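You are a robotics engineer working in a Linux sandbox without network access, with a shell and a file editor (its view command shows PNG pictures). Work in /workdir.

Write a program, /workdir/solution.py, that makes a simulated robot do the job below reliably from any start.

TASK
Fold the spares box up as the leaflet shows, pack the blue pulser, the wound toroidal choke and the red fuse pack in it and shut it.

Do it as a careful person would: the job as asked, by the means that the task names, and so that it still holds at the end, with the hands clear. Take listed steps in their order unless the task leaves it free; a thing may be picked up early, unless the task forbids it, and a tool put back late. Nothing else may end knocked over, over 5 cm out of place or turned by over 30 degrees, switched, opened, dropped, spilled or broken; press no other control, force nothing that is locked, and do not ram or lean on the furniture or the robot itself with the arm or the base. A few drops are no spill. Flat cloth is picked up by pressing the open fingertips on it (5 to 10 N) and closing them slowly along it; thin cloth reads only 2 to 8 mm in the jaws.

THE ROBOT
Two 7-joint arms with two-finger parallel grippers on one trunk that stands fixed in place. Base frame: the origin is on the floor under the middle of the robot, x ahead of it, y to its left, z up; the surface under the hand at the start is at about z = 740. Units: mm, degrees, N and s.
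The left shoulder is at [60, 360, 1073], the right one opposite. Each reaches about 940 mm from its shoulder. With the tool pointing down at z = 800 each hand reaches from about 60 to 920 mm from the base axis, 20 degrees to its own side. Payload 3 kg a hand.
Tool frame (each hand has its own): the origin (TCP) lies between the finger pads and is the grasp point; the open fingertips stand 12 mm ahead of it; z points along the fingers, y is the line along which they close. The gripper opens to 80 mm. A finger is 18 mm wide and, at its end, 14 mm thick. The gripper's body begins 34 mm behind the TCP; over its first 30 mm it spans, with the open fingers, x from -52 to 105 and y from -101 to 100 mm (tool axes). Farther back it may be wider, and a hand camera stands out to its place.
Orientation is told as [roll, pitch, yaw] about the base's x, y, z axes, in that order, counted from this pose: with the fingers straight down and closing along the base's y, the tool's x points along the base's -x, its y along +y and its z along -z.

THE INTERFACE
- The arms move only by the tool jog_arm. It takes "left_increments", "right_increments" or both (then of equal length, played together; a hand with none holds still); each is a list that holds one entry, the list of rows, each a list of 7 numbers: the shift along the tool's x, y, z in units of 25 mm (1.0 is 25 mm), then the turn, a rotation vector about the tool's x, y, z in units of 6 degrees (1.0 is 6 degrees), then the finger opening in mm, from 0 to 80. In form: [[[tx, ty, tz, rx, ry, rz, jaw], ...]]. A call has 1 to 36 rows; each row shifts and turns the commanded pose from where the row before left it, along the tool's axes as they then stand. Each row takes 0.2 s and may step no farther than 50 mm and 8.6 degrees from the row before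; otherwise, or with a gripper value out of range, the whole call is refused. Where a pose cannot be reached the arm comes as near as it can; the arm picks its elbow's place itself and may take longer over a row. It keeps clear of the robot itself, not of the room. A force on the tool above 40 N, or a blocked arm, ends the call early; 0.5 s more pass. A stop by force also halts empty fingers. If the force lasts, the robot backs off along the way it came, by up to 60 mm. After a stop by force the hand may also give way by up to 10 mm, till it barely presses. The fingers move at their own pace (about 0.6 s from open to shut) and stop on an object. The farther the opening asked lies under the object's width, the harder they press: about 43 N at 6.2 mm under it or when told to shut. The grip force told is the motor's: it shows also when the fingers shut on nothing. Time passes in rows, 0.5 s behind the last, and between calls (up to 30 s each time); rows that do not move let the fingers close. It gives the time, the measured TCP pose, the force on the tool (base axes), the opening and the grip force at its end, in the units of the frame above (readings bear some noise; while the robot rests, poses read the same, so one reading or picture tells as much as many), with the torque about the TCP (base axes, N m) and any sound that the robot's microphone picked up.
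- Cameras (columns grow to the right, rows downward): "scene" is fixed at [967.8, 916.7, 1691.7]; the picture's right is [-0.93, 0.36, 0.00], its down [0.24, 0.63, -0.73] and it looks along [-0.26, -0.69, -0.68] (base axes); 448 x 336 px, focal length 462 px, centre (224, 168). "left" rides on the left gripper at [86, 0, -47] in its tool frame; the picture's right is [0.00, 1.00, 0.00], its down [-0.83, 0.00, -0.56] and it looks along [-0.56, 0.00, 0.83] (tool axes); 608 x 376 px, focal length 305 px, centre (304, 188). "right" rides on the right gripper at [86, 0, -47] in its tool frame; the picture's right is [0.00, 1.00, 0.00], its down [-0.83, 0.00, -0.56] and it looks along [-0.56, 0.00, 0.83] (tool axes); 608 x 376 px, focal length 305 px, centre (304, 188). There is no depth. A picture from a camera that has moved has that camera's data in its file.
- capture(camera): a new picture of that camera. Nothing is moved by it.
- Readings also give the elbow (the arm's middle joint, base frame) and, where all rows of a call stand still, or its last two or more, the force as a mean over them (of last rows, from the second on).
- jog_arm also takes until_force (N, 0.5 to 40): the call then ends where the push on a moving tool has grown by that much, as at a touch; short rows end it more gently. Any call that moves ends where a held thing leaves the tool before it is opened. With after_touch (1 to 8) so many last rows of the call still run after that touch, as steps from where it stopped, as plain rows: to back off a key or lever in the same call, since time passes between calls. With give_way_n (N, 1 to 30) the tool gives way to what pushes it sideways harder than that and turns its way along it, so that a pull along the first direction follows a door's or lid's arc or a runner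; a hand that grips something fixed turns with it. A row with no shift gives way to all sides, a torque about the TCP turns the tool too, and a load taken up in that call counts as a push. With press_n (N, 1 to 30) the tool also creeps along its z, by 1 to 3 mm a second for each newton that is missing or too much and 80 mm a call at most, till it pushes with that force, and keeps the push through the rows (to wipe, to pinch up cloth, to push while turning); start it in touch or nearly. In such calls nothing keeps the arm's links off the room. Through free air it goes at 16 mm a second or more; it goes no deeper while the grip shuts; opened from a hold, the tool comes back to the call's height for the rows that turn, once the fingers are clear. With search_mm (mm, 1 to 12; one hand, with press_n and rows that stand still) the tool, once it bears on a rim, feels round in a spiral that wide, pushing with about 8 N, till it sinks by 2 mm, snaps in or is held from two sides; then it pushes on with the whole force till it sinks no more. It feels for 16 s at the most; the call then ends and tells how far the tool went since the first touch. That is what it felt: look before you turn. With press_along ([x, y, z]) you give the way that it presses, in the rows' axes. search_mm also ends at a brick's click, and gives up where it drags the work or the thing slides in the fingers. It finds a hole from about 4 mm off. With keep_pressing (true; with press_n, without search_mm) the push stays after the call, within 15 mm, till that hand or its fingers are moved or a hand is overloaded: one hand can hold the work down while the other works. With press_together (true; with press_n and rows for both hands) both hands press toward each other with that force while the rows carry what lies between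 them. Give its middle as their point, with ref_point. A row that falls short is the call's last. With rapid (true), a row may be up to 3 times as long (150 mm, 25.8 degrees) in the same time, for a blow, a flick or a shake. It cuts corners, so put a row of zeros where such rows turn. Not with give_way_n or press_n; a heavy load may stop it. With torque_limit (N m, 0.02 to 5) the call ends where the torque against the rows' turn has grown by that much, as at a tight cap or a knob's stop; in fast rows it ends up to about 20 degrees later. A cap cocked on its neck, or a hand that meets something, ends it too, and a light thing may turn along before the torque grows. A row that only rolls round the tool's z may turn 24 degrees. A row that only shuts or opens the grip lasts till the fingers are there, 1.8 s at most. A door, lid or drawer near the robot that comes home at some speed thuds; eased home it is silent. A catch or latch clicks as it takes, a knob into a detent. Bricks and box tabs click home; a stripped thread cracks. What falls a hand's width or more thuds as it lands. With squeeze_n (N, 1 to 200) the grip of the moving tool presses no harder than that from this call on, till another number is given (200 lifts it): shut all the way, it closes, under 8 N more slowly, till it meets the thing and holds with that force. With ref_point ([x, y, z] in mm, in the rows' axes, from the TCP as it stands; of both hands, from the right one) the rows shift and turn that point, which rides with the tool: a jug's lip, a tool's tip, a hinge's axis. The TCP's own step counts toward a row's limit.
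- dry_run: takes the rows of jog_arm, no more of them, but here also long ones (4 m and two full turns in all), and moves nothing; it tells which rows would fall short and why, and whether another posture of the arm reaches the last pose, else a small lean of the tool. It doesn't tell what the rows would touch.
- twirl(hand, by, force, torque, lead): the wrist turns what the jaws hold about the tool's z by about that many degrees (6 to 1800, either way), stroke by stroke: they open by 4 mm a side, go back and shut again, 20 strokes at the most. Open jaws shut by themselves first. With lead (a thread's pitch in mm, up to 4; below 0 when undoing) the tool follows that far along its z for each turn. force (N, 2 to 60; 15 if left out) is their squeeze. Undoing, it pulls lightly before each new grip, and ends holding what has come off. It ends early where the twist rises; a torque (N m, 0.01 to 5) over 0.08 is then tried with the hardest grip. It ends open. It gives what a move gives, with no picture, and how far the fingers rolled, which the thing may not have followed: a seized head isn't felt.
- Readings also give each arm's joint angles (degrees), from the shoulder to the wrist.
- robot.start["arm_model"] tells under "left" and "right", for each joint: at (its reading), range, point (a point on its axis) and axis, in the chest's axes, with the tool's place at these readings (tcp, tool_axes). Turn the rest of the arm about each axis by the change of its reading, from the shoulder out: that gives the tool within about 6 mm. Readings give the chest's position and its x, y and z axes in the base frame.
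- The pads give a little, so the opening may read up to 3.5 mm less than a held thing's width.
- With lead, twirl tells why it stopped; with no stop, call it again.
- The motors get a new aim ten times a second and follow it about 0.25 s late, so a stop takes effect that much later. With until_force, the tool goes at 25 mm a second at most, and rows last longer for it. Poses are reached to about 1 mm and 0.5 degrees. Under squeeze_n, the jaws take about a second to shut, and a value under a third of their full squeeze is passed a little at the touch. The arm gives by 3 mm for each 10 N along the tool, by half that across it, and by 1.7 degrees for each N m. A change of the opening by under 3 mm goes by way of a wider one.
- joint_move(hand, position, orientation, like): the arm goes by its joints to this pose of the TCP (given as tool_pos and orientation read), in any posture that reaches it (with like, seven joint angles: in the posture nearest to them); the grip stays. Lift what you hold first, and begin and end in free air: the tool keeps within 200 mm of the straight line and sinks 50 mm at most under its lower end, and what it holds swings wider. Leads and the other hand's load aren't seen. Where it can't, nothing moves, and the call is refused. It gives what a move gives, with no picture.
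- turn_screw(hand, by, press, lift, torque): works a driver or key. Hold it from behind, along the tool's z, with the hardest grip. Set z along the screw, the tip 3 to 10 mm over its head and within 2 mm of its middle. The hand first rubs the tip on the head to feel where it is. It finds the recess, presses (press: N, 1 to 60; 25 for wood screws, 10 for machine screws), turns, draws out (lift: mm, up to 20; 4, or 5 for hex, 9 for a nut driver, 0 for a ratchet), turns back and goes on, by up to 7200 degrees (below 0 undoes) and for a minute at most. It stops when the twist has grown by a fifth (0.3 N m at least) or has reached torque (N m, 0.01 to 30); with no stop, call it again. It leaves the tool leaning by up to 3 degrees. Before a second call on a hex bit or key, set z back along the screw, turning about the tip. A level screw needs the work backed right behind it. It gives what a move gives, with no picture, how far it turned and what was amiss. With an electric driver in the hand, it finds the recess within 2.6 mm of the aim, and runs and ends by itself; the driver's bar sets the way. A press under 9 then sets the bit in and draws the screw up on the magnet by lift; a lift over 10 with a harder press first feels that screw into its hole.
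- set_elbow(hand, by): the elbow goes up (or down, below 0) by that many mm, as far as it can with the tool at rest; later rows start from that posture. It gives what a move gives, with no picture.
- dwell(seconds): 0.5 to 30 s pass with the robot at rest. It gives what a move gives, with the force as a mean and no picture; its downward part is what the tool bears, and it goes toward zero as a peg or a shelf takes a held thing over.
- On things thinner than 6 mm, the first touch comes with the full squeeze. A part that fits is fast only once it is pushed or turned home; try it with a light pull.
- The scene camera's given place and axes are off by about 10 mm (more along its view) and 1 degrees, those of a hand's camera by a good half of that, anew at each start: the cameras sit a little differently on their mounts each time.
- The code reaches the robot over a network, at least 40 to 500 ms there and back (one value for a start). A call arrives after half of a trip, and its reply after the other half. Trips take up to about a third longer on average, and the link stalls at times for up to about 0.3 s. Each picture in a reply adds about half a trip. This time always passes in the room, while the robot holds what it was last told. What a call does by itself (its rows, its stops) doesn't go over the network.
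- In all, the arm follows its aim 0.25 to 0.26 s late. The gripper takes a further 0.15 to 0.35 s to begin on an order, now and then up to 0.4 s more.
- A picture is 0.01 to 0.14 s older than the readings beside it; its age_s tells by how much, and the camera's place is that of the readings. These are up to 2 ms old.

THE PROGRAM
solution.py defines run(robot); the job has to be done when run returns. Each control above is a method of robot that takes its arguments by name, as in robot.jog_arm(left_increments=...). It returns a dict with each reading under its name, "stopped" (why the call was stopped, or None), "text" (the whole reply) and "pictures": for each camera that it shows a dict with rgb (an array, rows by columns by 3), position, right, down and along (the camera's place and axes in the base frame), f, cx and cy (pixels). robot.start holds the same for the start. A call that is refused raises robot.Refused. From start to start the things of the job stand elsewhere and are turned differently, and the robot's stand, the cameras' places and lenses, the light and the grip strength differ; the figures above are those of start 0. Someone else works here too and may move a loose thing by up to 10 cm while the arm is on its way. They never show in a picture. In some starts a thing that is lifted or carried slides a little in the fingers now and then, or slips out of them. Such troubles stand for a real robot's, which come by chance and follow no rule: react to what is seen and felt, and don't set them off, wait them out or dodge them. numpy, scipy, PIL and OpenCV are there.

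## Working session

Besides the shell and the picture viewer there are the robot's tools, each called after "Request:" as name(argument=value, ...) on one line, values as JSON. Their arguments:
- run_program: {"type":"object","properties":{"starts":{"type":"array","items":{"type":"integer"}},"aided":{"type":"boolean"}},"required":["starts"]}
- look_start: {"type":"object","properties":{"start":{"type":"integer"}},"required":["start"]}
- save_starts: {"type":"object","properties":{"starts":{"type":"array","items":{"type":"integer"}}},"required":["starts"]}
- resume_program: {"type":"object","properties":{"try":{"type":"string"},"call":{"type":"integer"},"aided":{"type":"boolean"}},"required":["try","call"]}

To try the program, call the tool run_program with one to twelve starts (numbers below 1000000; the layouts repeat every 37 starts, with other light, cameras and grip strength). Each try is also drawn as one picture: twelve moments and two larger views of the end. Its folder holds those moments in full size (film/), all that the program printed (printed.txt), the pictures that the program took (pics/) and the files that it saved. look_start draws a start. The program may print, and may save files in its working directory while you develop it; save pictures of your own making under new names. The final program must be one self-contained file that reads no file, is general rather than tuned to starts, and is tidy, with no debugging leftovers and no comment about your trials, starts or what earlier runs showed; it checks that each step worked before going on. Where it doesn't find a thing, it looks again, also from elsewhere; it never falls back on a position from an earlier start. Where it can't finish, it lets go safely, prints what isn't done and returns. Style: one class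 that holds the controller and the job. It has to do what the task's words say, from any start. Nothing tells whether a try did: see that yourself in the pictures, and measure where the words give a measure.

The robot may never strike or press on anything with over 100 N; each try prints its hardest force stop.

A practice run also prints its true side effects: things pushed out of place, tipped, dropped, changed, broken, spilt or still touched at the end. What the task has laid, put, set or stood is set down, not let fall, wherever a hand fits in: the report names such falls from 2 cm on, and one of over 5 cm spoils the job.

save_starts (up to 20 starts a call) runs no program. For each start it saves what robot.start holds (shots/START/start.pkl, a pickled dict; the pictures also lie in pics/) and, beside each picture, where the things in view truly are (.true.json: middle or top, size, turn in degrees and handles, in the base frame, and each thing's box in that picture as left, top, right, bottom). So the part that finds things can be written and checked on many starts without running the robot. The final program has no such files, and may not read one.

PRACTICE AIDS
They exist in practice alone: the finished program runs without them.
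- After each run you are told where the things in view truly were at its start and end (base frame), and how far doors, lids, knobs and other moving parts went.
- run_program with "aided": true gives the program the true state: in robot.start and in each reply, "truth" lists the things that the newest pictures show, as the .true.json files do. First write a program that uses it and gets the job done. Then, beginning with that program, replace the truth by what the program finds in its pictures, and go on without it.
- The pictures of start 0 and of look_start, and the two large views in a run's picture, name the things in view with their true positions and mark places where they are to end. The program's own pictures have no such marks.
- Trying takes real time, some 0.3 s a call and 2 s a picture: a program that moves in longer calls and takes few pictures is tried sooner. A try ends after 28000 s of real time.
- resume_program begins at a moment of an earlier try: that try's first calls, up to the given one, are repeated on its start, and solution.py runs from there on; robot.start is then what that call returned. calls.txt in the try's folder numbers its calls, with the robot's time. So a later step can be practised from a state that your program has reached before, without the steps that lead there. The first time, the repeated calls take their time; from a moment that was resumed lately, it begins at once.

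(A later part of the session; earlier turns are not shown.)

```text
truly, at the start (base frame, mm): spares box middle [665.0, 41.0, 741.0], turned 84.0 degrees; blue pulser middle [840.0, -138.0, 750.0], turned -149.0 degrees; spares box inside top [663.0, 42.0, 743.0], turned 84.0 degrees; wound toroidal choke middle [603.0, -203.0, 750.0], turned 163.0 degrees; red fuse pack middle [481.0, -178.0, 750.0], turned 94.0 degrees; spares box right lid wing middle [472.0, 159.0, 741.0], turned to 0.0 degrees (shut 90.0, open 0.0); spares box right back ear middle [574.0, 158.0, 741.0], turned to 0.0 degrees (shut 90.0, open 0.0); leaflet middle [721.0, -375.0, 873.0], turned 177.0 degrees; spares box lid middle [465.0, 64.0, 741.0], turned to -0.0 degrees (shut 90.0, open 0.0); spares box back wall middle [562.0, 53.0, 741.0], turned to -0.0 degrees (shut 90.0, open 0.0); spares box right side middle [676.0, 146.0, 741.0], turned to -0.0 degrees (shut 90.0, open 0.0); spares box left back ear middle [551.0, -52.0, 741.0], turned to 0.0 degrees (shut 90.0, open 0.0); spares box lid flap middle [372.0, 74.0, 741.0], turned to 0.0 degrees (shut 90.0, open 0.0); spares box left lid wing middle [451.0, -31.0, 741.0], turned to 0.0 degrees (shut 90.0, open 0.0); spares box left side middle [653.0, -64.0, 741.0], turned to -0.0 degrees (shut 90.0, open 0.0); spares box right front ear middle [781.0, 135.0, 741.0], turned to -0.0 degrees (shut 90.0, open 0.0)
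truly, at the end (base frame, mm): spares box wall top middle [635.0, 46.0, 790.0], turned to 82.2 degrees (shut 90.0, open 0.0); spares box inner wall middle [631.0, 47.0, 767.0], turned to 96.9 degrees (shut 90.0, open 0.0); spares box lid middle [553.0, 60.0, 787.0], turned to 94.0 degrees (shut 90.0, open 0.0); spares box front wall middle [638.0, 46.0, 766.0], turned to 89.5 degrees (shut 90.0, open 0.0); spares box lid flap middle [627.0, 48.0, 766.0], turned to 85.7 degrees (shut 90.0, open 0.0); spares box back wall middle [481.0, 72.0, 766.0], turned to 87.5 degrees (shut 90.0, open 0.0); spares box left lid wing middle [543.0, -14.0, 769.0], turned to 97.6 degrees (shut 90.0, open 0.0); spares box left side middle [546.0, -21.0, 766.0], turned to 90.3 degrees (shut 90.0, open 0.0); spares box right lid wing middle [568.0, 133.0, 769.0], turned to 98.3 degrees (shut 90.0, open 0.0); spares box right side middle [573.0, 140.0, 766.0], turned to 89.5 degrees (shut 90.0, open 0.0); small toroid middle [972.0, 45.0, 757.0], turned 180.0 degrees; leaflet middle [721.0, -375.0, 873.0], turned 177.0 degrees
truly, parts that move: spares box right lid wing turns from 90 (shut) to 0 (open) degrees: 0 at the start, -1 to 172 on the way, 98.3 at the end; spares box right back ear turns from 90 (shut) to 0 (open) degrees: 0 at the start, -51.8 to 92.7 on the way, 89.6 at the end; spares box lid turns from 90 (shut) to 0 (open) degrees: -0 at the start, -0.5 to 94 on the way, 94 at the end; spares box back wall turns from 90 (shut) to 0 (open) degrees: -0 at the start, -1.5 to 90.5 on the way, 87.5 at the end; spares box right side turns from 90 (shut) to 0 (open) degrees: -0 at the start, -0.2 to 152.9 on the way, 89.5 at the end; spares box left back ear turns from 90 (shut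) to 0 (open) degrees: 0 at the start, -60.7 to 92.5 on the way, 89.4 at the end; spares box lid flap turns from 90 (shut) to 0 (open) degrees: 0 at the start, 0 to 122.9 on the way, 85.7 at the end; spares box left lid wing turns from 90 (shut) to 0 (open) degrees: 0 at the start, 0 to 170.8 on the way, 97.6 at the end

start 274: the program ran to its end; ended at 575 s after 267 calls; force stops 1, the hardest at 40 N; side effects: none; picture: runs/115_start274/film.png
truly, at the start (base frame, mm): spares box middle [566.0, -26.0, 741.0], turned -110.0 degrees; blue pulser middle [828.0, -262.0, 750.0], turned -55.0 degrees; spares box inside top [567.0, -26.0, 743.0], turned -110.0 degrees; wound toroidal choke middle [616.0, -241.0, 750.0], turned -129.0 degrees; red fuse pack middle [471.0, -243.0, 750.0], turned -19.0 degrees; leaflet middle [663.0, -438.0, 873.0], turned 177.0 degrees; spares box left side middle [602.0, 73.0, 741.0], turned to -0.0 degrees (shut 90.0, open 0.0); spares box left front ear middle [503.0, 109.0, 741.0], turned to -0.0 degrees (shut 90.0, open 0.0); spares box left back ear middle [698.0, 38.0, 741.0], turned to 0.0 degrees (shut 90.0, open 0.0); spares box front wall middle [469.0, 10.0, 741.0], turned to -0.0 degrees (shut 90.0, open 0.0); spares box wall top middle [443.0, 19.0, 741.0], turned to -0.0 degrees (shut 90.0, open 0.0); spares box inner wall middle [418.0, 28.0, 741.0], turned to 0.0 degrees (shut 90.0, open 0.0); spares box back wall middle [663.0, -61.0, 741.0], turned to -0.0 degrees (shut 90.0, open 0.0); spares box right side middle [529.0, -125.0, 741.0], turned to 0.0 degrees (shut 90.0, open 0.0); spares box left lid wing middle [790.0, -6.0, 741.0], turned to 0.0 degrees (shut 90.0, open 0.0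); spares box right back ear middle [626.0, -160.0, 741.0], turned to 0.0 degrees (shut 90.0, open 0.0)
truly, at the end (base frame, mm): spares box wall top middle [431.0, 43.0, 790.0], turned to 85.2 degrees (shut 90.0, open 0.0); spares box lid middle [507.0, 9.0, 791.0], turned to 91.8 degrees (shut 90.0, open 0.0); spares box lid flap middle [439.0, 39.0, 772.0], turned to 87.7 degrees (shut 90.0, open 0.0); spares box inner wall middle [435.0, 41.0, 766.0], turned to 94.0 degrees (shut 90.0, open 0.0); spares box front wall middle [428.0, 44.0, 766.0], turned to 89.4 degrees (shut 90.0, open 0.0); spares box back wall middle [574.0, -20.0, 766.0], turned to 87.3 degrees (shut 90.0, open 0.0); spares box left lid wing middle [534.0, 79.0, 772.0], turned to 97.9 degrees (shut 90.0, open 0.0); spares box left side middle [534.0, 87.0, 766.0], turned to 90.0 degrees (shut 90.0, open 0.0); spares box right lid wing middle [475.0, -57.0, 772.0], turned to 98.5 degrees (shut 90.0, open 0.0); spares box right side middle [468.0, -63.0, 766.0], turned to 89.3 degrees (shut 90.0, open 0.0); leaflet middle [663.0, -438.0, 873.0], turned 177.0 degrees; small toroid middle [972.0, -5.0, 757.0], turned 180.0 degrees
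truly, parts that move: spares box left side turns from 90 (shut) to 0 (open) degrees: -0 at the start, -0 to 153.2 on the way, 90 at the end; spares box left front ear turns from 90 (shut) to 0 (open) degrees: -0 at the start, -52.4 to 90.2 on the way, 89.6 at the end; spares box left back ear turns from 90 (shut) to 0 (open) degrees: 0 at the start, -52.4 to 91.3 on the way, 89.4 at the end; spares box front wall turns from 90 (shut) to 0 (open) degrees: -0 at the start, -0.1 to 90.6 on the way, 89.4 at the end; spares box wall top turns from 90 (shut) to 0 (open) degrees: -0 at the start, -0 to 89.2 on the way, 85.2 at the end; spares box inner wall turns from 90 (shut) to 0 (open) degrees: 0 at the start, 0 to 134.4 on the way, 94 at the end; spares box back wall turns from 90 (shut) to 0 (open) degrees: -0 at the start, -0.4 to 90.5 on the way, 87.3 at the end; spares box right side turns from 90 (shut) to 0 (open) degrees: 0 at the start, 0 to 153.1 on the way, 89.3 at the end

start 294: the program ran to its end; ended at 618 s after 279 calls; force stops 0; side effects: none; picture: runs/115_start294/film.png
truly, at the start (base frame, mm): spares box middle [564.0, -86.0, 741.0], turned 68.0 degrees; blue pulser middle [800.0, -240.0, 750.0], turned -124.0 degrees; spares box inside top [562.0, -85.0, 743.0], turned 68.0 degrees; wound toroidal choke middle [384.0, -225.0, 750.0], turned -16.0 degrees; red fuse pack middle [494.0, -259.0, 750.0], turned 123.0 degrees; leaflet middle [556.0, -417.0, 873.0], turned -176.0 degrees; spares box left side middle [523.0, -184.0, 741.0], turned to -0.0 degrees (shut 90.0, open 0.0); spares box left back ear middle [429.0, -144.0, 741.0], turned to 0.0 degrees (shut 90.0, open 0.0); spares box left front ear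 middle [620.0, -224.0, 741.0], turned to -0.0 degrees (shut 90.0, open 0.0); spares box right lid wing middle [411.0, 80.0, 741.0], turned to 0.0 degrees (shut 90.0, open 0.0); spares box lid middle [378.0, -9.0, 741.0], turned to 0.0 degrees (shut 90.0, open 0.0); spares box right back ear middle [509.0, 51.0, 741.0], turned to 0.0 degrees (shut 90.0, open 0.0); spares box back wall middle [468.0, -47.0, 741.0], turned to -0.0 degrees (shut 90.0, open 0.0); spares box lid flap middle [291.0, 26.0, 741.0], turned to -0.0 degrees (shut 90.0, open 0.0); spares box left lid wing middle [338.0, -96.0, 741.0], turned to 0.0 degrees (shut 90.0, open 0.0); spares box front wall middle [659.0, -126.0, 741.0], turned to -0.0 degrees (shut 90.0, open 0.0)
truly, at the end (base frame, mm): spares box wall top middle [718.0, -155.0, 790.0], turned to 84.7 degrees (shut 90.0, open 0.0); spares box lid middle [643.0, -120.0, 788.0], turned to 93.7 degrees (shut 90.0, open 0.0); spares box inner wall middle [715.0, -153.0, 766.0], turned to 94.4 degrees (shut 90.0, open 0.0); spares box lid flap middle [711.0, -151.0, 766.0], turned to 86.0 degrees (shut 90.0, open 0.0); spares box front wall middle [721.0, -156.0, 766.0], turned to 89.4 degrees (shut 90.0, open 0.0); spares box back wall middle [577.0, -89.0, 766.0], turned to 87.7 degrees (shut 90.0, open 0.0); spares box left lid wing middle [614.0, -188.0, 769.0], turned to 98.7 degrees (shut 90.0, open 0.0); spares box left side middle [615.0, -197.0, 766.0], turned to 89.6 degrees (shut 90.0, open 0.0); spares box right lid wing middle [677.0, -54.0, 769.0], turned to 99.0 degrees (shut 90.0, open 0.0); spares box right side middle [684.0, -49.0, 766.0], turned to 89.4 degrees (shut 90.0, open 0.0); leaflet middle [556.0, -417.0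, 873.0], turned -176.0 degrees; small toroid middle [972.0, -5.0, 757.0], turned 180.0 degrees; strike ring middle [1040.0, -170.0, 755.0], turned 180.0 degrees; ring rest middle [1040.0, -170.0, 745.0], turned 180.0 degrees
truly, parts that move: spares box left side turns from 90 (shut) to 0 (open) degrees: -0 at the start, -0 to 155.4 on the way, 89.6 at the end; spares box left back ear turns from 90 (shut) to 0 (open) degrees: 0 at the start, -60.4 to 93.8 on the way, 89.4 at the end; spares box left front ear turns from 90 (shut) to 0 (open) degrees: -0 at the start, -60.5 to 91.5 on the way, 89.6 at the end; spares box right lid wing turns from 90 (shut) to 0 (open) degrees: 0 at the start, 0 to 172 on the way, 99 at the end; spares box lid turns from 90 (shut) to 0 (open) degrees: 0 at the start, -0.3 to 93.7 on the way, 93.7 at the end; spares box right back ear turns from 90 (shut) to 0 (open) degrees: 0 at the start, -52.6 to 92.2 on the way, 89.4 at the end; spares box back wall turns from 90 (shut) to 0 (open) degrees: -0 at the start, -1.2 to 90.5 on the way, 87.7 at the end; spares box lid flap turns from 90 (shut) to 0 (open) degrees: -0 at the start, -0 to 124.3 on the way, 86 at the end
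```

```bash
cd /workdir; dev/final; dev/S 115
```

```text
== 115_start231
  #104 roll_front t250 B[0.2 -69.3 6.8] F[0 0 0] w9 | box=[1 7]1t0 WT=72 // stopped in row 3 (right hand): t
  #226 travel t513 B[134.4 111.8 84.6] F[0 -1 0] w0 | // stopped in row 7 (right hand): the held thing left the tool
  packing the wound toroidal choke: a hand was stopped
  #232 fit // q0.85 err[0.5 0.2 0.2] FL81/67
  #295 fit // q0.72 err[-1.7 -0.5 -0.2] FL76/88
  end LS88 RS90 RF90 RB85 LF90 LB90 WT82 IW97 FW90 FL89 LW99 RW98 LID92 BW87
== 115_start262
  #108 roll_front t278 B[4.9 -67. 5. ] F[0 1 2] w9 | box=[-2 10]0t1 IW=92 // stopped in row 2 (right hand): the held thing left the tool
  #191 fit // q0.69 err[0.7 -0.9 -0.1]
  end LS90 RS89 RF90 RB89 LF90 LB90 WT84 IW95 FW90 FL88 LW99 RW99 LID92 BW88
== 115_start265
  #193 fit // q0.62 err[3.6 1.5 -0.3] LB73/83
  #275 fit // q0.83 err[-0.1 1.6 0.4] RW110/98
  #295 fit // q0.78 err[1. 1. -1.] RW111/98
  end LS88 RS90 RF90 RB90 LF90 LB90 WT83 IW96 FW90 FL88 LW99 RW99 LID92 BW90
== 115_start267
  #111 roll_front t267 B[0.6 -67.3 6.7] F[0 0 1] w9 | LS=88 IW=110 // stopped in row 3 (right hand): t
  #198 fit // q0.60 err[1.4 -2.2 -0.1]
  #270 travel t576 B[187.9 -14.1 80.3] F[0 -1 0] w0 | // stopped in row 3 (right hand): the held thing left the tool
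  packing the red fuse pack: a hand was stopped
  #276 fit // q0.85 err[2.2 -2. 0.4]
  #313 fit // q0.77 err[0.2 -0.5 0.1] FL63/87
  end LS88 RS89 RF90 RB89 LF90 LB90 WT86 IW93 FW90 FL88 LW98 RW98 LID92 BW87
== 115_start274
  #222 pick t504 A[-244.2 61.8 19.2] F[-1 0 1] w72 | // stopped in row 3 (right hand): the force on the tool changed by as much as was asked
  packing the red fuse pack: the fingers came down on something
  #248 part // choke True [1.1 1.4 -16. ] least0.86
  #267 fit // q0.75 err[1.1 0.1 0.1] FL77/88
  end LS89 RS90 RF90 RB89 LF90 LB90 WT86 IW94 FW90 FL88 LW99 RW98 LID92 BW87
== 115_start276
  #175 fit // q0.83 err[-1.3 0.1 -0.6] FW81/89 slope257/268
  #234 fit // q0.84 err[-0.9 0.2 -0.5] FW79/89 slope250/268
  #288 fit // q0.75 err[-1.7 -0.5 -0.4] FL77/86
  end LS90 RS90 RF90 RB89 LF90 LB90 WT84 IW95 FW90 FL86 LW99 RW99 LID94 BW88
== 115_start278
  #58 part // pack True [-8.1 -5.1 0.9] least0.86
  #67 part // pack True [-6.1 -4.5 0.4] least0.86
  #111 part // pack True [-6.4 -5.3 0.4] least0.86
  #133 part // pack True [-6.7 -4.6 1.4] least0.86
  #212 pick t572 B[133.1 580.2 4.9] F[0 0 0] w75 | // stopped in row 4 (right hand): the force on the tool changed by as much as was asked
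  #246 travel t629 B[112.6 110.9 91.3] F[-1 0 1] w31 | // heard: thud
  #247 travel t630 B[111.4 110.1 91.4] F[-1 -1 0] w0 | // stopped in row 1 (right hand): the held thing left the tool
  packing the wound toroidal choke: a hand was stopped
  #259 part // choke True [-0.3 1.6 -34. ] least0.6
  #329 fit // q0.78 err[1. 0.3 0.2] FL79/87
  end LS90 RS89 RF90 RB89 LF90 LB90 WT82 IW97 FW90 FL88 LW99 RW99 LID92 BW88
== 115_start279
  #51 part // choke True [-1.8 -0.6 -22. ] least0.86
  #105 roll_front t270 B[21.7 -70.2 7.3] F[-1 0 2] w9 | box=[0 5]0t0 WT=64 IW=115 // stopped in row 9 (left hand): th
  #300 part // choke True [-0.5 1.4 -13. ] least0.86
  end LS89 RS90 RF90 RB90 LF90 LB90 WT82 IW97 FW90 FL89 LW99 RW99 LID91 BW90
== 115_start284
  #129 roll_front t317 B[16.2 -74.3 7.9] F[0 0 1] w9 | box=[1 2]-0t0 WT=61 // stopped in row 3 (right hand): t
  end LS90 RS90 RF90 RB90 LF90 LB90 WT84 IW95 FW90 FL88 LW99 RW99 LID92 BW90
== 115_start286
  #272 part // choke True [0.1 -0.5 -13. ] least0.86
  end LS90 RS90 RF90 RB89 LF90 LB90 WT82 IW97 FW90 BW87 FL86 LW99 RW98 LID94
== 115_start294
  #162 raise_lid t420 A[-46.9 55.8 217.1] F[0 1 3] w2 | box=[-1 -4]-0t1 RS=90 RB=89 LID=8 FL=25 // left hand out of reach, : row 19 (row 19: the arm is stretched; short by 5.0 mm and 0.0 degrees)
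  left q[33. 66. 8. 27. 0. 116. -76.] e[324. 178. 1130.] right q[-4. 46. 16. 95. 1. 59. -147.] e[343. -355. 1237.]
  #169 fit // q0.83 err[-1. -1.6 0.3] BW27/-0
  #181 pick t460 B[48.4 -195.6 2.5] F[0 1 2] w74 | // stopped in row 4 (right hand): the force on the tool changed by as much as was asked
  packing the blue pulser: the grasp missed
  #222 transfer t524 B[23.6 41.2 11.3] F[-1 0 0] w35 | // stopped in row 7 (right hand): the held thing left the tool
  packing the wound toroidal choke: a hand was stopped
  #224 let_go t528 B[23.7 41.3 11.3] F[0 2 1] w35 | // stopped in row 5 (right hand): the force on the tool changed by as much as was asked
  #260 part // choke True [-0.7 -1. -13. ] least0.86
  #279 fit // q0.76 err[0.1 -0.6 -0.3] FL69/86
  end LS90 RS90 RF90 RB89 LF90 LB90 WT85 IW93 FW90 FL86 LW99 RW99 LID94 BW88
== 115_start295
  #109 roll_front t261 B[-0.1 -69.2 6.7] F[-1 0 2] w9 | box=[0 7]-0t0 WT=73 // stopped in row 3 (right hand): t
  #155 fold_panel t359 A[-132.5 210.2 0.2] F[0 0 1] w30 | // stopped in row 2 (left hand): th
  #189 pick t433 A[239.8 262.8 23.9] F[0 0 -1] w79 | // stopped in row 3 (left hand): the force on the tool changed by as much as was asked
  fetching the blue pulser: the fingers came down on something
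  #194 fit // q0.80 err[-1.1 -4.9 0.1]
  #209 fit // q0.66 err[2.5 -0.7 -0.1] slope258/268
  end LS89 RS89 RF90 RB89 LF90 LB90 WT82 IW97 FW90 FL87 LW98 RW98 LID93 BW88
```

```bash
cd /workdir; grep -H "held thing left" runs/*/log.txt | grep -E "travel|transfer" | sed 's/  */ /g' | cut -c1-110; ls runs | wc -l; for r in 115_start295 115_start294; do dev/T $r 'blue pulser' | head -5; done; dev/T 115_start274 'red fuse pack' | head; dev/G 115_start294 158 172
```

```text
runs/089_start22/log.txt:#191 travel t490 B[190.9 55.5 67.7] F[0 0 0] w0 | // stopped in row 4 (right hand): t
runs/092_start2/log.txt:#247 travel t678 B[146.9 27. 66.5] F[-1 1 1] w0 | // stopped in row 8 (right hand): th
runs/095_start51/log.txt:#195 travel t518 B[226.9 263.4 72.1] F[1 1 0] w0 | // stopped in row 4 (right hand): 
runs/095_start51/log.txt:#220 travel t559 B[136.1 134.5 75.9] F[ 0 -1 0] w0 | // stopped in row 4 (right hand)
runs/097_start63/log.txt:#207 travel t527 B[160. 148.5 77.2] F[0 0 1] w0 | // stopped in row 3 (right hand): t
runs/103_start115/log.txt:#211 travel t511 B[181. 153.5 82.9] F[0 1 0] w0 | // stopped in row 3 (right hand): 
runs/103_start115/log.txt:#254 travel t566 B[185.6 166.1 83.9] F[-1 -1 2] w0 | // stopped in row 2 (right hand
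runs/103_start146/log.txt:#232 travel t576 B[195.9 194.7 88.2] F[ 0 0 -1] w0 | // stopped in row 3 (right hand
runs/108_start154/log.txt:#285 transfer t664 B[25.8 40.8 10.8] F[ 1 0 -1] w35 | // stopped in row 6 (right han
runs/108_start156/log.txt:#251 travel t595 B[178.6 113.7 83.9] F[0 0 1] w0 | // stopped in row 7 (right hand):
runs/108_start160/log.txt:#179 travel t421 A[168. 141. 87.9] F[ 0 -1 0] w0 | // stopped in row 9 (left hand): 
runs/109_start188/log.txt:#328 travel t713 B[159.8 15.7 82.3] F[-1 1 0] w0 | er=-2 // stopped in row 2 (right 
runs/109_start203/log.txt:#190 travel t479 B[129.7 114.9 88.5] F[0 0 1] w0 | // stopped in row 9 (right hand):
runs/115_start231/log.txt:#226 travel t513 B[134.4 111.8 84.6] F[ 0 -1 0] w0 | // stopped in row 7 (right hand
runs/115_start267/log.txt:#270 travel t576 B[187.9 -14.1 80.3] F[ 0 -1 0] w0 | // stopped in row 3 (right hand
runs/115_start278/log.txt:#247 travel t630 B[111.4 110.1 91.4] F[-1 -1 0] w0 | // stopped in row 1 (right hand
runs/115_start294/log.txt:#222 transfer t524 B[23.6 41.2 11.3] F[-1 0 0] w35 | // stopped in row 7 (right hand
244
1 look_over [876.  24. 750.  69.   0.] box 267 143
188 pick [892.  75. 750.  69.   0.] box 227 319
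189 pick [897.  75. 750.  71.   0.] box 231 323
200 pick [900.  75. 750.  86.   0.] box 233 328
201 travel [794.  36. 845. 150.  36.] box 186 226
1 look_over [ 800. -240.  750. -124.    0.] box 47 -279
180 pick [ 857. -290.  750. -124.    0.] box 67 -269
181 pick [ 868. -299.  750. -124.    0.] box 71 -283
196 travel [ 652. -150.  836. -119.   10.] box 20 -25
197 travel [ 651. -149.  769. -114.   10.] box 20 -24
1 look_over [ 471. -243.  750.  -19.    0.] box -234 -10
221 pick [ 517. -278.  750.  -23.    0.] box -262 118
237 travel [ 519. -279.  839.  -23.    0.] box -262 119
238 travel [ 514. -188.  839.  -23.    7.] box -180 80
239 travel [507. -95. 838. -23.  15.] box -96 39
240 travel [503. -34. 838. -22.  20.] box -41 13
241 travel [504. -34. 769. -22.  20.] box -41 14
242 transfer [504. -33. 756. -22.  13.] box -40 13
243 transfer [505. -31. 753. -22.   0.] box -37 13
253 shut_lid [501. -31. 753. -23.   0.] box -39 10
#158 fit q0.80 err[-1.1 -1.5 0.3] 
#158 part choke True [-0.7 -0.3 -4.] least0.86
#159 joint_move right [16. -2. 12. 152. 16. 38. -51.]
#160 station t412 A[-46. 284.1 128.2] F[0 0 0] w60 B[83.8 -50.6 128.5] F[0 0 1] w40 | box=[-2 0]-0t0
#161 raise_lid t416 A[-45.7 274.8 21.9] F[1 -4 1] w2 B[81. -49.4 33.2] F[1 10 16] w3 | box=[-1 -1]-0t0 FL=88
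#162 raise_lid t420 A[-46.9 55.8 217.1] F[0 1 3] w2 | box=[-1 -4]-0t1 RS=90 RB=89 LID=8 FL=25 // left hand out of reach, approached as far as the arm can: row 19 (row 19:
left q[33. 66. 8. 27. 0. 116. -76.] e[324. 178. 1130.] right q[-4. 46. 16. 95. 1. 59. -147.] e[343. -355. 1237.]
#163 raise_lid t428 A[-46.3 229.7 124.4] F[3 -4 -3] w2 | RB=86 LID=0 FL=92
#164 raise_lid t432 A[-47.3 244.9 198.7] F[0 -1 0] w60 | box=[-1 -4]-0t0 FL=67
#165 raise_lid t434 B[83.5 -51.4 25.8] F[-1 0 0] w39 | 
#166 rise t436 B[81.8 -52.6 192.4] F[0 -1 -1] w39 | 
#169 fit // q0.83 err[-1. -1.6 0.3] BW27/-0
#169 part pack True [-1.5 -1.1 -0.2] least0.86
#170 travel t442 A[-48.2 248.2 198.5] F[1 0 1] w60 | box=[-2 0]-0t0
#171 travel t444 A[-119. 279.2 198.8] F[0 0 -1] w60 | 
#172 travel t445 A[-233.3 325.3 201.3] F[0 0 0] w60 | BW=28
```

```bash
cd /workdir; sed -n 28,280p src/d_job.py
```

```text
    def crease(self, panel):
        """Hand, point on the crease, outward azimuth, width and the hand's lean along the crease, to its own side."""
        if panel == 'flap':
            return self.lid_hand, vec(-15, FLAP_Y), 90, FLAP_WIDTH, vec(-14, 0)
        hand, side, az = (self.lid_hand, -1, 180) if 'left' in panel else (self.tray_hand, 1, 0)
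        if 'side' in panel:
            x, width, spots, best, sway = SIDE_X, SIDE_WIDTH, range(-50, 51, 5), -side * 30 * self.crowding(0), 0
        else:
            x, width, spots = WING_X, WING_WIDTH, range(190, 236, 5)
            best, sway = (200 + 25 * self.crowding(0), 0) if side < 0 else (200, -12)

        def room(y):
            pose = self.in_base(hand, vec(side * (x + width + 16), y, 0, az, 0, sway, 2 if sway else 30))
            return min(8, self.clearance(hand, pose, self.obstacles())) - abs(y - best) / 20

        return hand, vec(side * x, max(spots, key=room)), az, width, vec(0, sway)

    def lift_edge(self, hand, across, outward, width, angle, crush=0):
        """Catches a flat panel's edge by friction and bends it up, so that a gap stays under it.

        The finger's arc shrinks by crush on the way, which drives the crease down onto the table.
        """
        for _ in range(3):
            self.skim_table(hand, across(0, 0)['z'])
            depth = self.bear_on(hand, lambda d: across(FINGER + width - d, SKIM), vec(*outward, 0), 6, 13)
            arc = [(width - crush * ramp(a, 8, 40)) * heading(a) for a in (2, 5, 8, 12, *range(17, angle + 1, 7))]
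            self.go(hand, *(across(FINGER + out - depth, SKIM + up) for out, up in arc))
            caught = self.force(hand) @ vec(*outward, 1) > 3
            self.origin = self.origin - self.box_axes[:, :2] @ outward * (depth - 3)
            self.go(hand, across(width + 17, 4 + width * sin(angle), n=3), across(width + 17, 7, n=2),
                    across(width + 17, 2.5, n=2))
            if caught:
                return

    def fold_panel(self, panel, bend_to, lean, hold_at, hold_lean):
        """Folds a side, wing or flap by bend_to degrees, from which it springs back by about two fifths."""
        hand, hinge, az, width, sway = self.crease(panel)
        outward, dip = heading(az), FINGER_END * sin(np.linalg.norm(sway))

        def across(distance, z, tilt=0, **more):
            lx, ly = tilt * outward + sway
            return to(*(hinge + outward * distance), z + dip, lx=lx, ly=ly, **more)

        def under_edge(angle):
            return across(FINGER + (width - 4) * cos(angle), max(2.5, (width - 4) * sin(angle) - 6.5),
                          np.interp(angle, (12, 60), (0, min(lean, 10))))

        def on_face(angle, **more):
            radius, off = .66 * width, CARD / 2 + FINGER * abs(sin(angle + lean))
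            return across(radius * cos(angle) + off * sin(angle), radius * sin(angle) - off * cos(angle), lean, **more)

        hold_az = az + (225 if panel == 'flap' else 180)
        (x, y), (lx, ly) = hinge + hold_at, hold_lean * heading(hold_az)
        hold = to(x, min(y, FLAP_Y - 55), az=hold_az, lx=lx, ly=ly, jaw=80 if 'side' in panel else 60)
        now = self.angle[panel]
        first = float(np.clip(now - 15, 12, 60))
        start = across(width - 4, 7) if now < 10 else across(width * cos(now) + 15, under_edge(first)['z'] - dip)
        self.hold_and_reach(hand, dict(start, az=az, jaw=0 if dip else 30), hold)
        if now < 10:  # coming from over the card, the fingers cannot land on a part that lies close by
            self.go(hand, across(width + 15, 7, n=4), across(width + 15, 4, n=2), across(width + 15, SKIM, n=4))
            self.lift_edge(hand, across, outward, width, 38)
        path = [dict(under_edge(first), n=3)] + [under_edge(a) for a in np.linspace(first, 76, 8)[1:]]
        if bend_to > 90:
            sweep = np.linspace(95, bend_to, 2 + int(bend_to - 95) // 15)
            path += [on_face(a, n=2 if a < 135 else 5) for a in sweep] + [to(n=14)]
            path += [on_face(a) for a in sweep[::-2]] + [across(22, .8 * width, lean, n=2)]
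        self.go(hand, *path, across(width + 15, width, n=3))

    def fold_sides(self):
        left, right, y = 'left side', 'right side', 65 * self.crowding(0)
        self.step('raising the first side', lambda: self.angle[left] > 22,
                  lambda: self.fold_panel(left, 76, 10, (112, -y), 14), {left: 38})
        self.step('folding the second side', lambda: self.angle[right] > 72,
                  lambda: self.fold_panel(right, 156, 15, (-115, y), 12), {right: 82, 'right front ear': -25, 'right back ear': -25})
        self.step('folding the first side', lambda: self.angle[left] > 72,
                  lambda: self.fold_panel(left, 156, 20, (128, -y), 5), {left: 82, 'left front ear': -20, 'left back ear': -20})

    def fold_ear(self, ear, side, end):
        """Swings an ear inward with the pad of the outer finger; low at first, lest the side lean in."""
        hand, jaw, bend_to = self.lid_hand if end > 0 else self.tray_hand, 32, 154

        def at(angle, z):
            off = CARD / 2 + 7 * abs(cos(angle)) + FINGER * abs(sin(angle))
            return to(side * (SIDE_X - 40 * sin(angle) + off * cos(angle) - 7 - jaw / 2),
                      end * (EAR_Y + 40 * cos(angle) + off * sin(angle)), z)

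        hold = to(end * min(self.stagger(), 35), -end * 115, az=-end * 90, lx=0, ly=-end * 18, jaw=70)
        gap = 7 + SIDE_WIDTH * max(0, cos(self.angle[PANELS[ear][0]]))
        start = dict(at(min(-20, self.angle[ear]), 11), az=end * 90, lx=0, ly=end * 12, jaw=jaw + 2 * gap)
        self.hold_and_reach(hand, start, hold)
        self.go(hand, to(jaw=jaw, n=2), *(at(a, 11) for a in (-15, 0, 15, 30, 45)), at(60, 14), at(75, 18), at(90, 20),
                *(at(a, 20) for a in np.linspace(102, bend_to, 5)), to(n=18),
                *(at(a, 24) for a in np.linspace(bend_to - 15, 45, 5)))

    def fold_ears(self):
        for end, name in ((-1, 'front'), (1, 'back')):
            for side, ear in ((-1, f'left {name} ear'), (1, f'right {name} ear')):
                self.step(f'folding a {name} ear', lambda: self.angle[ear] > 73, lambda: self.fold_ear(ear, side, end), {ear: 85})

    def back_hold(self):
        return to(-self.stagger(), 114, az=90, lx=0, ly=20, jaw=50)

    def curl_front(self):
        """Creases the inner wall and stands it up. Pushing down on its edge keeps the narrow wall top from giving way."""
        hand, width = self.tray_hand, 46

        def across(distance, z, **more):
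            return to(0, -INNER_Y - distance, z, **more)

        def on_edge(angle):
            overlap = np.interp(angle, (25, 90), (5, 18))
            return across(FINGER - 4 + width * cos(angle), max(2.5, 2 + width * sin(angle) - overlap))

        def on_face(angle):
            return across(*(vec(FINGER, 3) + 27 * heading(angle) + CARD / 2 * heading(angle - 90)), n=2)

        now = self.front_slope()
        first = float(np.clip(now - 20, 12, 50))
        start = across(width + 15, SKIM if now < 12 else on_edge(first)['z'], az=-90, lx=0, ly=0, jaw=12)
        self.hold_and_reach(hand, start, self.back_hold(), press=25)
        if now < 12:
            self.lift_edge(hand, across, vec(0, -1), width, 66, crush=5)
        self.go(hand, dict(on_edge(first), n=3), *(on_edge(a) for a in np.linspace(first, 90, 10)[1:]),
                *(on_face(a) for a in (115, 132, 149)), to(n=8), across(2, 32, n=2), across(28, 55, n=2))

    def front_slope(self):
        return sum(self.angle[panel] for panel in FRONT)

    def raise_front(self):
        hand, room = self.tray_hand, self.crowding(1)

        def at(angle):
            return to(y=-WALL_Y - 50 * cos(angle) + 20 * sin(angle / 9), z=22 + 49 * sin(angle), ly=angle / 9)

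        self.hold_and_reach(hand, to(20 * room, -135, 22, az=0, lx=10 * room, ly=0, jaw=60), self.back_hold())
        self.go(hand, to(y=-130, jaw=0, n=6), *(at(a) for a in np.linspace(10, 88, 9)), to(n=10),
                to(y=-105, jaw=70, ly=0, n=4), to(y=-115, z=110, n=2))

    def roll_front(self):
        """Stands the front wall up, rolls the inner wall over the ears and down, and presses its tabs into the slots."""
        hand, x = self.tray_hand, max(0, self.stagger() - 22)

        def pad(y, z, jaw=60, n=2):
            """Places the end of the inner finger's pad. As the jaws narrow, the outer finger stands the front wall up."""
            return to(x, *vec(y, z) - jaw / 2 * heading(16), ly=-16, jaw=jaw, n=n)

        on_back_ears = to(0, EAR_Y + 2, az=90, lx=0, ly=20, jaw=80)
        self.hold_and_reach(hand, dict(pad(-155, 57, 20), az=0, lx=0), on_back_ears, height=48, press=12)
        self.go(self.lid_hand, to(y=EAR_Y - 1, z=42, jaw=61, n=5))
        self.go(hand, pad(-124, 58, n=3), pad(-103, 65), pad(-70, 66, n=3), pad(-58, 55),
                pad(-56, 53, 48), pad(-54, 51, 38), pad(-53, 49, 29, 3), pad(-52, 18, 29, 7))
        told = self.go(hand, to(y=-73, z=13, jaw=0, n=3), to(n=2))
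        told += self.go(hand, to(y=-EAR_Y, z=11, ly=-8, n=4))
        told += self.go(hand, to(y=-EAR_Y, z=10, ly=0, n=4))
        self.go(self.lid_hand, to(y=84, z=56, n=2), to(-20, 115, 80, n=2))
        for depth in (7, 9, 11):  # the palm presses; in a slack grip that bears on the outside, the tabs can find their slots
            told += self.go(hand, to(z=3, n=3))
            told += self.go(hand, to(y=2 - EAR_Y, n=3), to(y=6 - EAR_Y, z=-depth, n=6), to(n=4), squeeze_n=2)
            told += self.go(hand, to(z=2, n=3), to(y=-EAR_Y, n=2), squeeze_n=200)
            if 'click' in told:
                break
        self.go(hand, to(z=9, n=2), to(jaw=70, n=4))
        if 'click' in told:  # a last press on its top sets the double wall square
            self.go(hand, to(z=62, n=3), to(jaw=0, n=5), to(y=1 - EAR_Y, z=55, n=2))
            self.bear_on(hand, lambda depth: to(z=52 - depth), vec(0, 0, 1), 11, 32)

    def fold_front(self):
        def edge_height():
            return self.outlines(self.angle)['inner wall'][1, 2] - TABLE

        self.step('lifting the inner wall', lambda: self.front_slope() > 55, self.curl_front, dict(zip(FRONT, (0, 15, 58))))
        self.step('raising the front wall', lambda: edge_height() > 68, self.raise_front, dict(zip(FRONT, (41, 12, 38))))
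        self.step('locking the inner wall', lambda: self.front_slope() > 255, self.roll_front, dict(zip(FRONT, (89, 85, 95))))

    def slide_needed(self, lid_places, tray_places, most, height):
        """The slide along y that brings these (x, y, az, lx, ly) in easy reach, with room for the hands from that height up.

        It had best end no farther than most from the first place.
        """
        slid, obstacles = self.box_axes[:, 1] @ (self.origin - self.first_origin), self.obstacles()

        def drawbacks(slide):
            poses = [(hand, self.in_base(hand, vec(x, y + slide, 0, *turn, 30)))
                     for hand, places in ((self.lid_hand, lid_places), (self.tray_hand, tray_places)) for x, y, *turn in places]
            stretches = [self.stretch(hand, pose) for hand, pose in poses]
            room = min(10, *(self.clearance(hand, self.backed(pose, height), obstacles) for hand, pose in poses))
            astray = max(most, slid + slide) - min(0, slide) / 2
            return max(ARM_SPAN, *stretches), astray - 2 * room, -min(ARM_CRAMPED, *stretches), abs(slide)

        best = min(np.arange(-260, 240, 5.), key=drawbacks)
        return best if abs(best) > 18 or drawbacks(0)[0] > ARM_SPAN + 5 else 0

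    def slide_blank(self, distance):
        """Draws the flat blank along its length with the fingertips of both hands. A hand that pushes leans, lest it dig in."""
        y, lean = (-20, 15) if distance > 0 else (-115, 0)
        places = self.station({self.lid_hand: to(-50, y + 250, az=90, lx=0, ly=0, jaw=60),
                               self.tray_hand: to(45, y, az=-90, lx=0, ly=lean, jaw=60)})
        self.move({hand: [dict(place, z=14), to(z=7, n=3), to(z=.5 + FINGER * sin(place['ly']), n=3),
                          to(y=place['y'] + distance, n=int(abs(distance) / 8) + 2), to(z=14, n=3)]
                   for hand, place in places.items()})
        self.origin = self.origin + self.box_axes[:, 1] * distance * .8

    def slide_tray(self, distance):
        """Draws the box along its own length by its front wall."""
        hand, grip, rows = self.tray_hand, to(0, -EAR_Y, az=0, lx=0, ly=0, jaw=50), int(abs(distance) / 20) + 2
        self.station({hand: grip, self.lid_hand: to(-65 - self.stagger(), 130 + max(distance, 0), az=90, lx=0, ly=0, jaw=50)})
        self.go(hand, dict(grip, z=22, n=5), to(jaw=0, n=5), to(y=distance - EAR_Y, n=rows), to(n=2), to(jaw=50, n=4))
        self.origin = self.origin + self.box_axes[:, 1] * distance

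    def bring_in_reach(self, slide, *needs):
        self.step('sliding the box into reach', lambda: not self.slide_needed(*needs), lambda: slide(self.slide_needed(*needs)))

    def raise_lid(self):
        """Folds the back wall: one hand holds a side down while the other swings the lid up by its flap.

        That opens the flap's crease, so the flap is bent over again on the way back.
        """
        hand, holder, room = self.lid_hand, self.tray_hand, self.crowding(0)
        top, top_lean = 96 - 12 * room, 30 - 16 * room
        hold_lean = 16 + 12 * room + self.crowding(1) * (-14 if self.lid_is_far() else 7)
        now = max(0, self.angle['back wall'] + .75 * self.angle['lid'] - 2)

        def at(angle, lean, **more):
            tip = vec(WALL_Y, CARD / 2) + (FLAP_Y - WALL_Y + 2 * ramp(angle, 25, top)) * heading(angle) + 19 * heading(90 + lean)
            return to(-46, *tip, lx=0, ly=-lean, **more)

        self.station({hand: dict(at(now, 0), y=at(now, 0)['y'] + 8, az=180, jaw=60),
                      holder: to(SIDE_X, -51, az=-90, lx=0, ly=-hold_lean, jaw=40)})
        self.move({hand: [to(z=at(now, 0)['z'], n=5), at(now, 0, jaw=0, n=6)],
                   holder: [to(z=33, n=5), to(jaw=0, n=6), to(z=26, n=3)]})
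        self.free_z = 200.0
        with contextlib.suppress(InterruptedError):  # a swing that is cut short still has to be eased back
            self.go(hand, *(at(a, top_lean * ramp(a, 25, top)) for a in np.linspace(now + 6, top, 19)), to(n=17), resumes=1)
        pose = self.place(hand)
        back = [at(*stage) for stage in np.linspace((azimuth(pose[1:3] - (WALL_Y, 0)) - 9, -pose[5]), (14, 47), 17)]
        self.go(hand, *back, to(n=11), *back[:-6:-1], at(34, 36, n=3), at(30, 12, n=6), to(jaw=60, n=4), to(z=self.free_z, n=3))
        self.go(holder, to(z=33, n=2), to(jaw=40, n=3))

    def fold_flap(self):
        self.step('folding the flap', lambda: self.angle['flap'] > 52,
                  lambda: self.fold_panel('flap', 112, 15, (53, -103), 11), {'flap': 64})

    def fold_lid(self):
        self.bring_in_reach(self.slide_tray, [(-134, 200, 180, 0, 0), (-15, 332, 90, -14, 0)],
                            [(134, 200, 0, 0, -12), (47, 192, 0, 16, 0), (0, -EAR_Y, 0, 0, 0)], -70, 0)
        self.fold_flap()
        room = self.crowding(0)
        for wing, lean, hold_at in (('left wing', 11 + 5 * room, (124, -8 - 25 * room)), ('right wing', 11, (-124, 22 * room))):
            self.step('folding a wing', lambda: self.angle[wing] > 87,
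                      lambda: self.fold_panel(wing, 178, lean, hold_at, lean), {wing: 95})
        self.fold_flap()
        self.bring_in_reach(self.slide_tray, [(-35, 283, 180, 0, 0), (-25, 290, 90, 0, 12)], [(25, -120, -90, 0, -18)], 15, 30)
```

```bash
cd /workdir; ls pics *.png 2>/dev/null | head -40; ls; ls start0/pics
```

```text
pics:
a.png
all.png
b.png
s0_left.png
s0_right.png
s0_scene.png
__pycache__
dev
pics
runs
shots
solution.py
src
start0
000_left.json
000_left.png
000_right.json
000_right.png
000_scene.json
000_scene.png
```

```bash
cd /workdir; ls -d runs/00* runs/01[0-2]*; ls runs/003*/pics runs/004*/pics 2>/dev/null | head -30; cat dev/sheet.py | head -30
```

```text
runs/003_start4
runs/004_start4
runs/005_start4
runs/006_start4
runs/007_start4
runs/008_start4
runs/009_start4
runs/010_start4
runs/011_start4
runs/012_start4
runs/003_start4/pics:
000_left.json
000_left.png
000_right.json
000_right.png
000_scene.json
000_scene.png
002_right.json
002_right.png
005_right.json
005_right.png
007_right.json
007_right.png
009_right.json
009_right.png
012_right.json
012_right.png
014_right.json
014_right.png
016_right.json
016_right.png
019_right.json
019_right.png
021_right.json
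021_right.png
025_left.json
025_left.png
027_left.json
027_left.png
030_left.json
import sys,glob,os
from PIL import Image, ImageDraw
run=sorted(glob.glob('/workdir/runs/'+(sys.argv[1] if sys.argv[1]!='last' else '')+'*'))[-1]
fs=[f for f in sorted(glob.glob(run+'/pics/*.png')) if not os.path.basename(f).startswith('000')]
sel=sys.argv[2] if len(sys.argv)>2 else ':'
cols=int(sys.argv[3]) if len(sys.argv)>3 else 3
sc=float(sys.argv[4]) if len(sys.argv)>4 else 1
print(run,len(fs))
idx=list(range(len(fs)))
idx=[idx[int(i)] for i in sel.split(',')] if ':' not in sel else eval(f'idx[{sel}]')
w,h=int(608*sc),int(376*sc)
W=Image.new('RGB',(w*min(cols,len(idx)),h*((len(idx)+cols-1)//cols)))
for i,k in enumerate(idx):
    f=fs[k]; im=Image.open(f).convert('RGB')
    if 'scene' in f and len(sys.argv)>5:
        x,y,ww=map(int,sys.argv[5].split(',')); im=im.crop((x,y,x+ww,y+ww*376//608))
    im=im.resize((int(im.width*h/im.height),h),Image.LANCZOS)
    ImageDraw.Draw(im).text((3,3),f'{k} '+os.path.basename(f),fill=(255,0,255))
    W.paste(im,(w*(i%cols),h*(i//cols)))
W.save('/workdir/pics/a.png')
```

```bash
cd /workdir; python3 dev/sheet.py 003 0:6 2 1.2
```

```text
/workdir/runs/003_start4 13
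```

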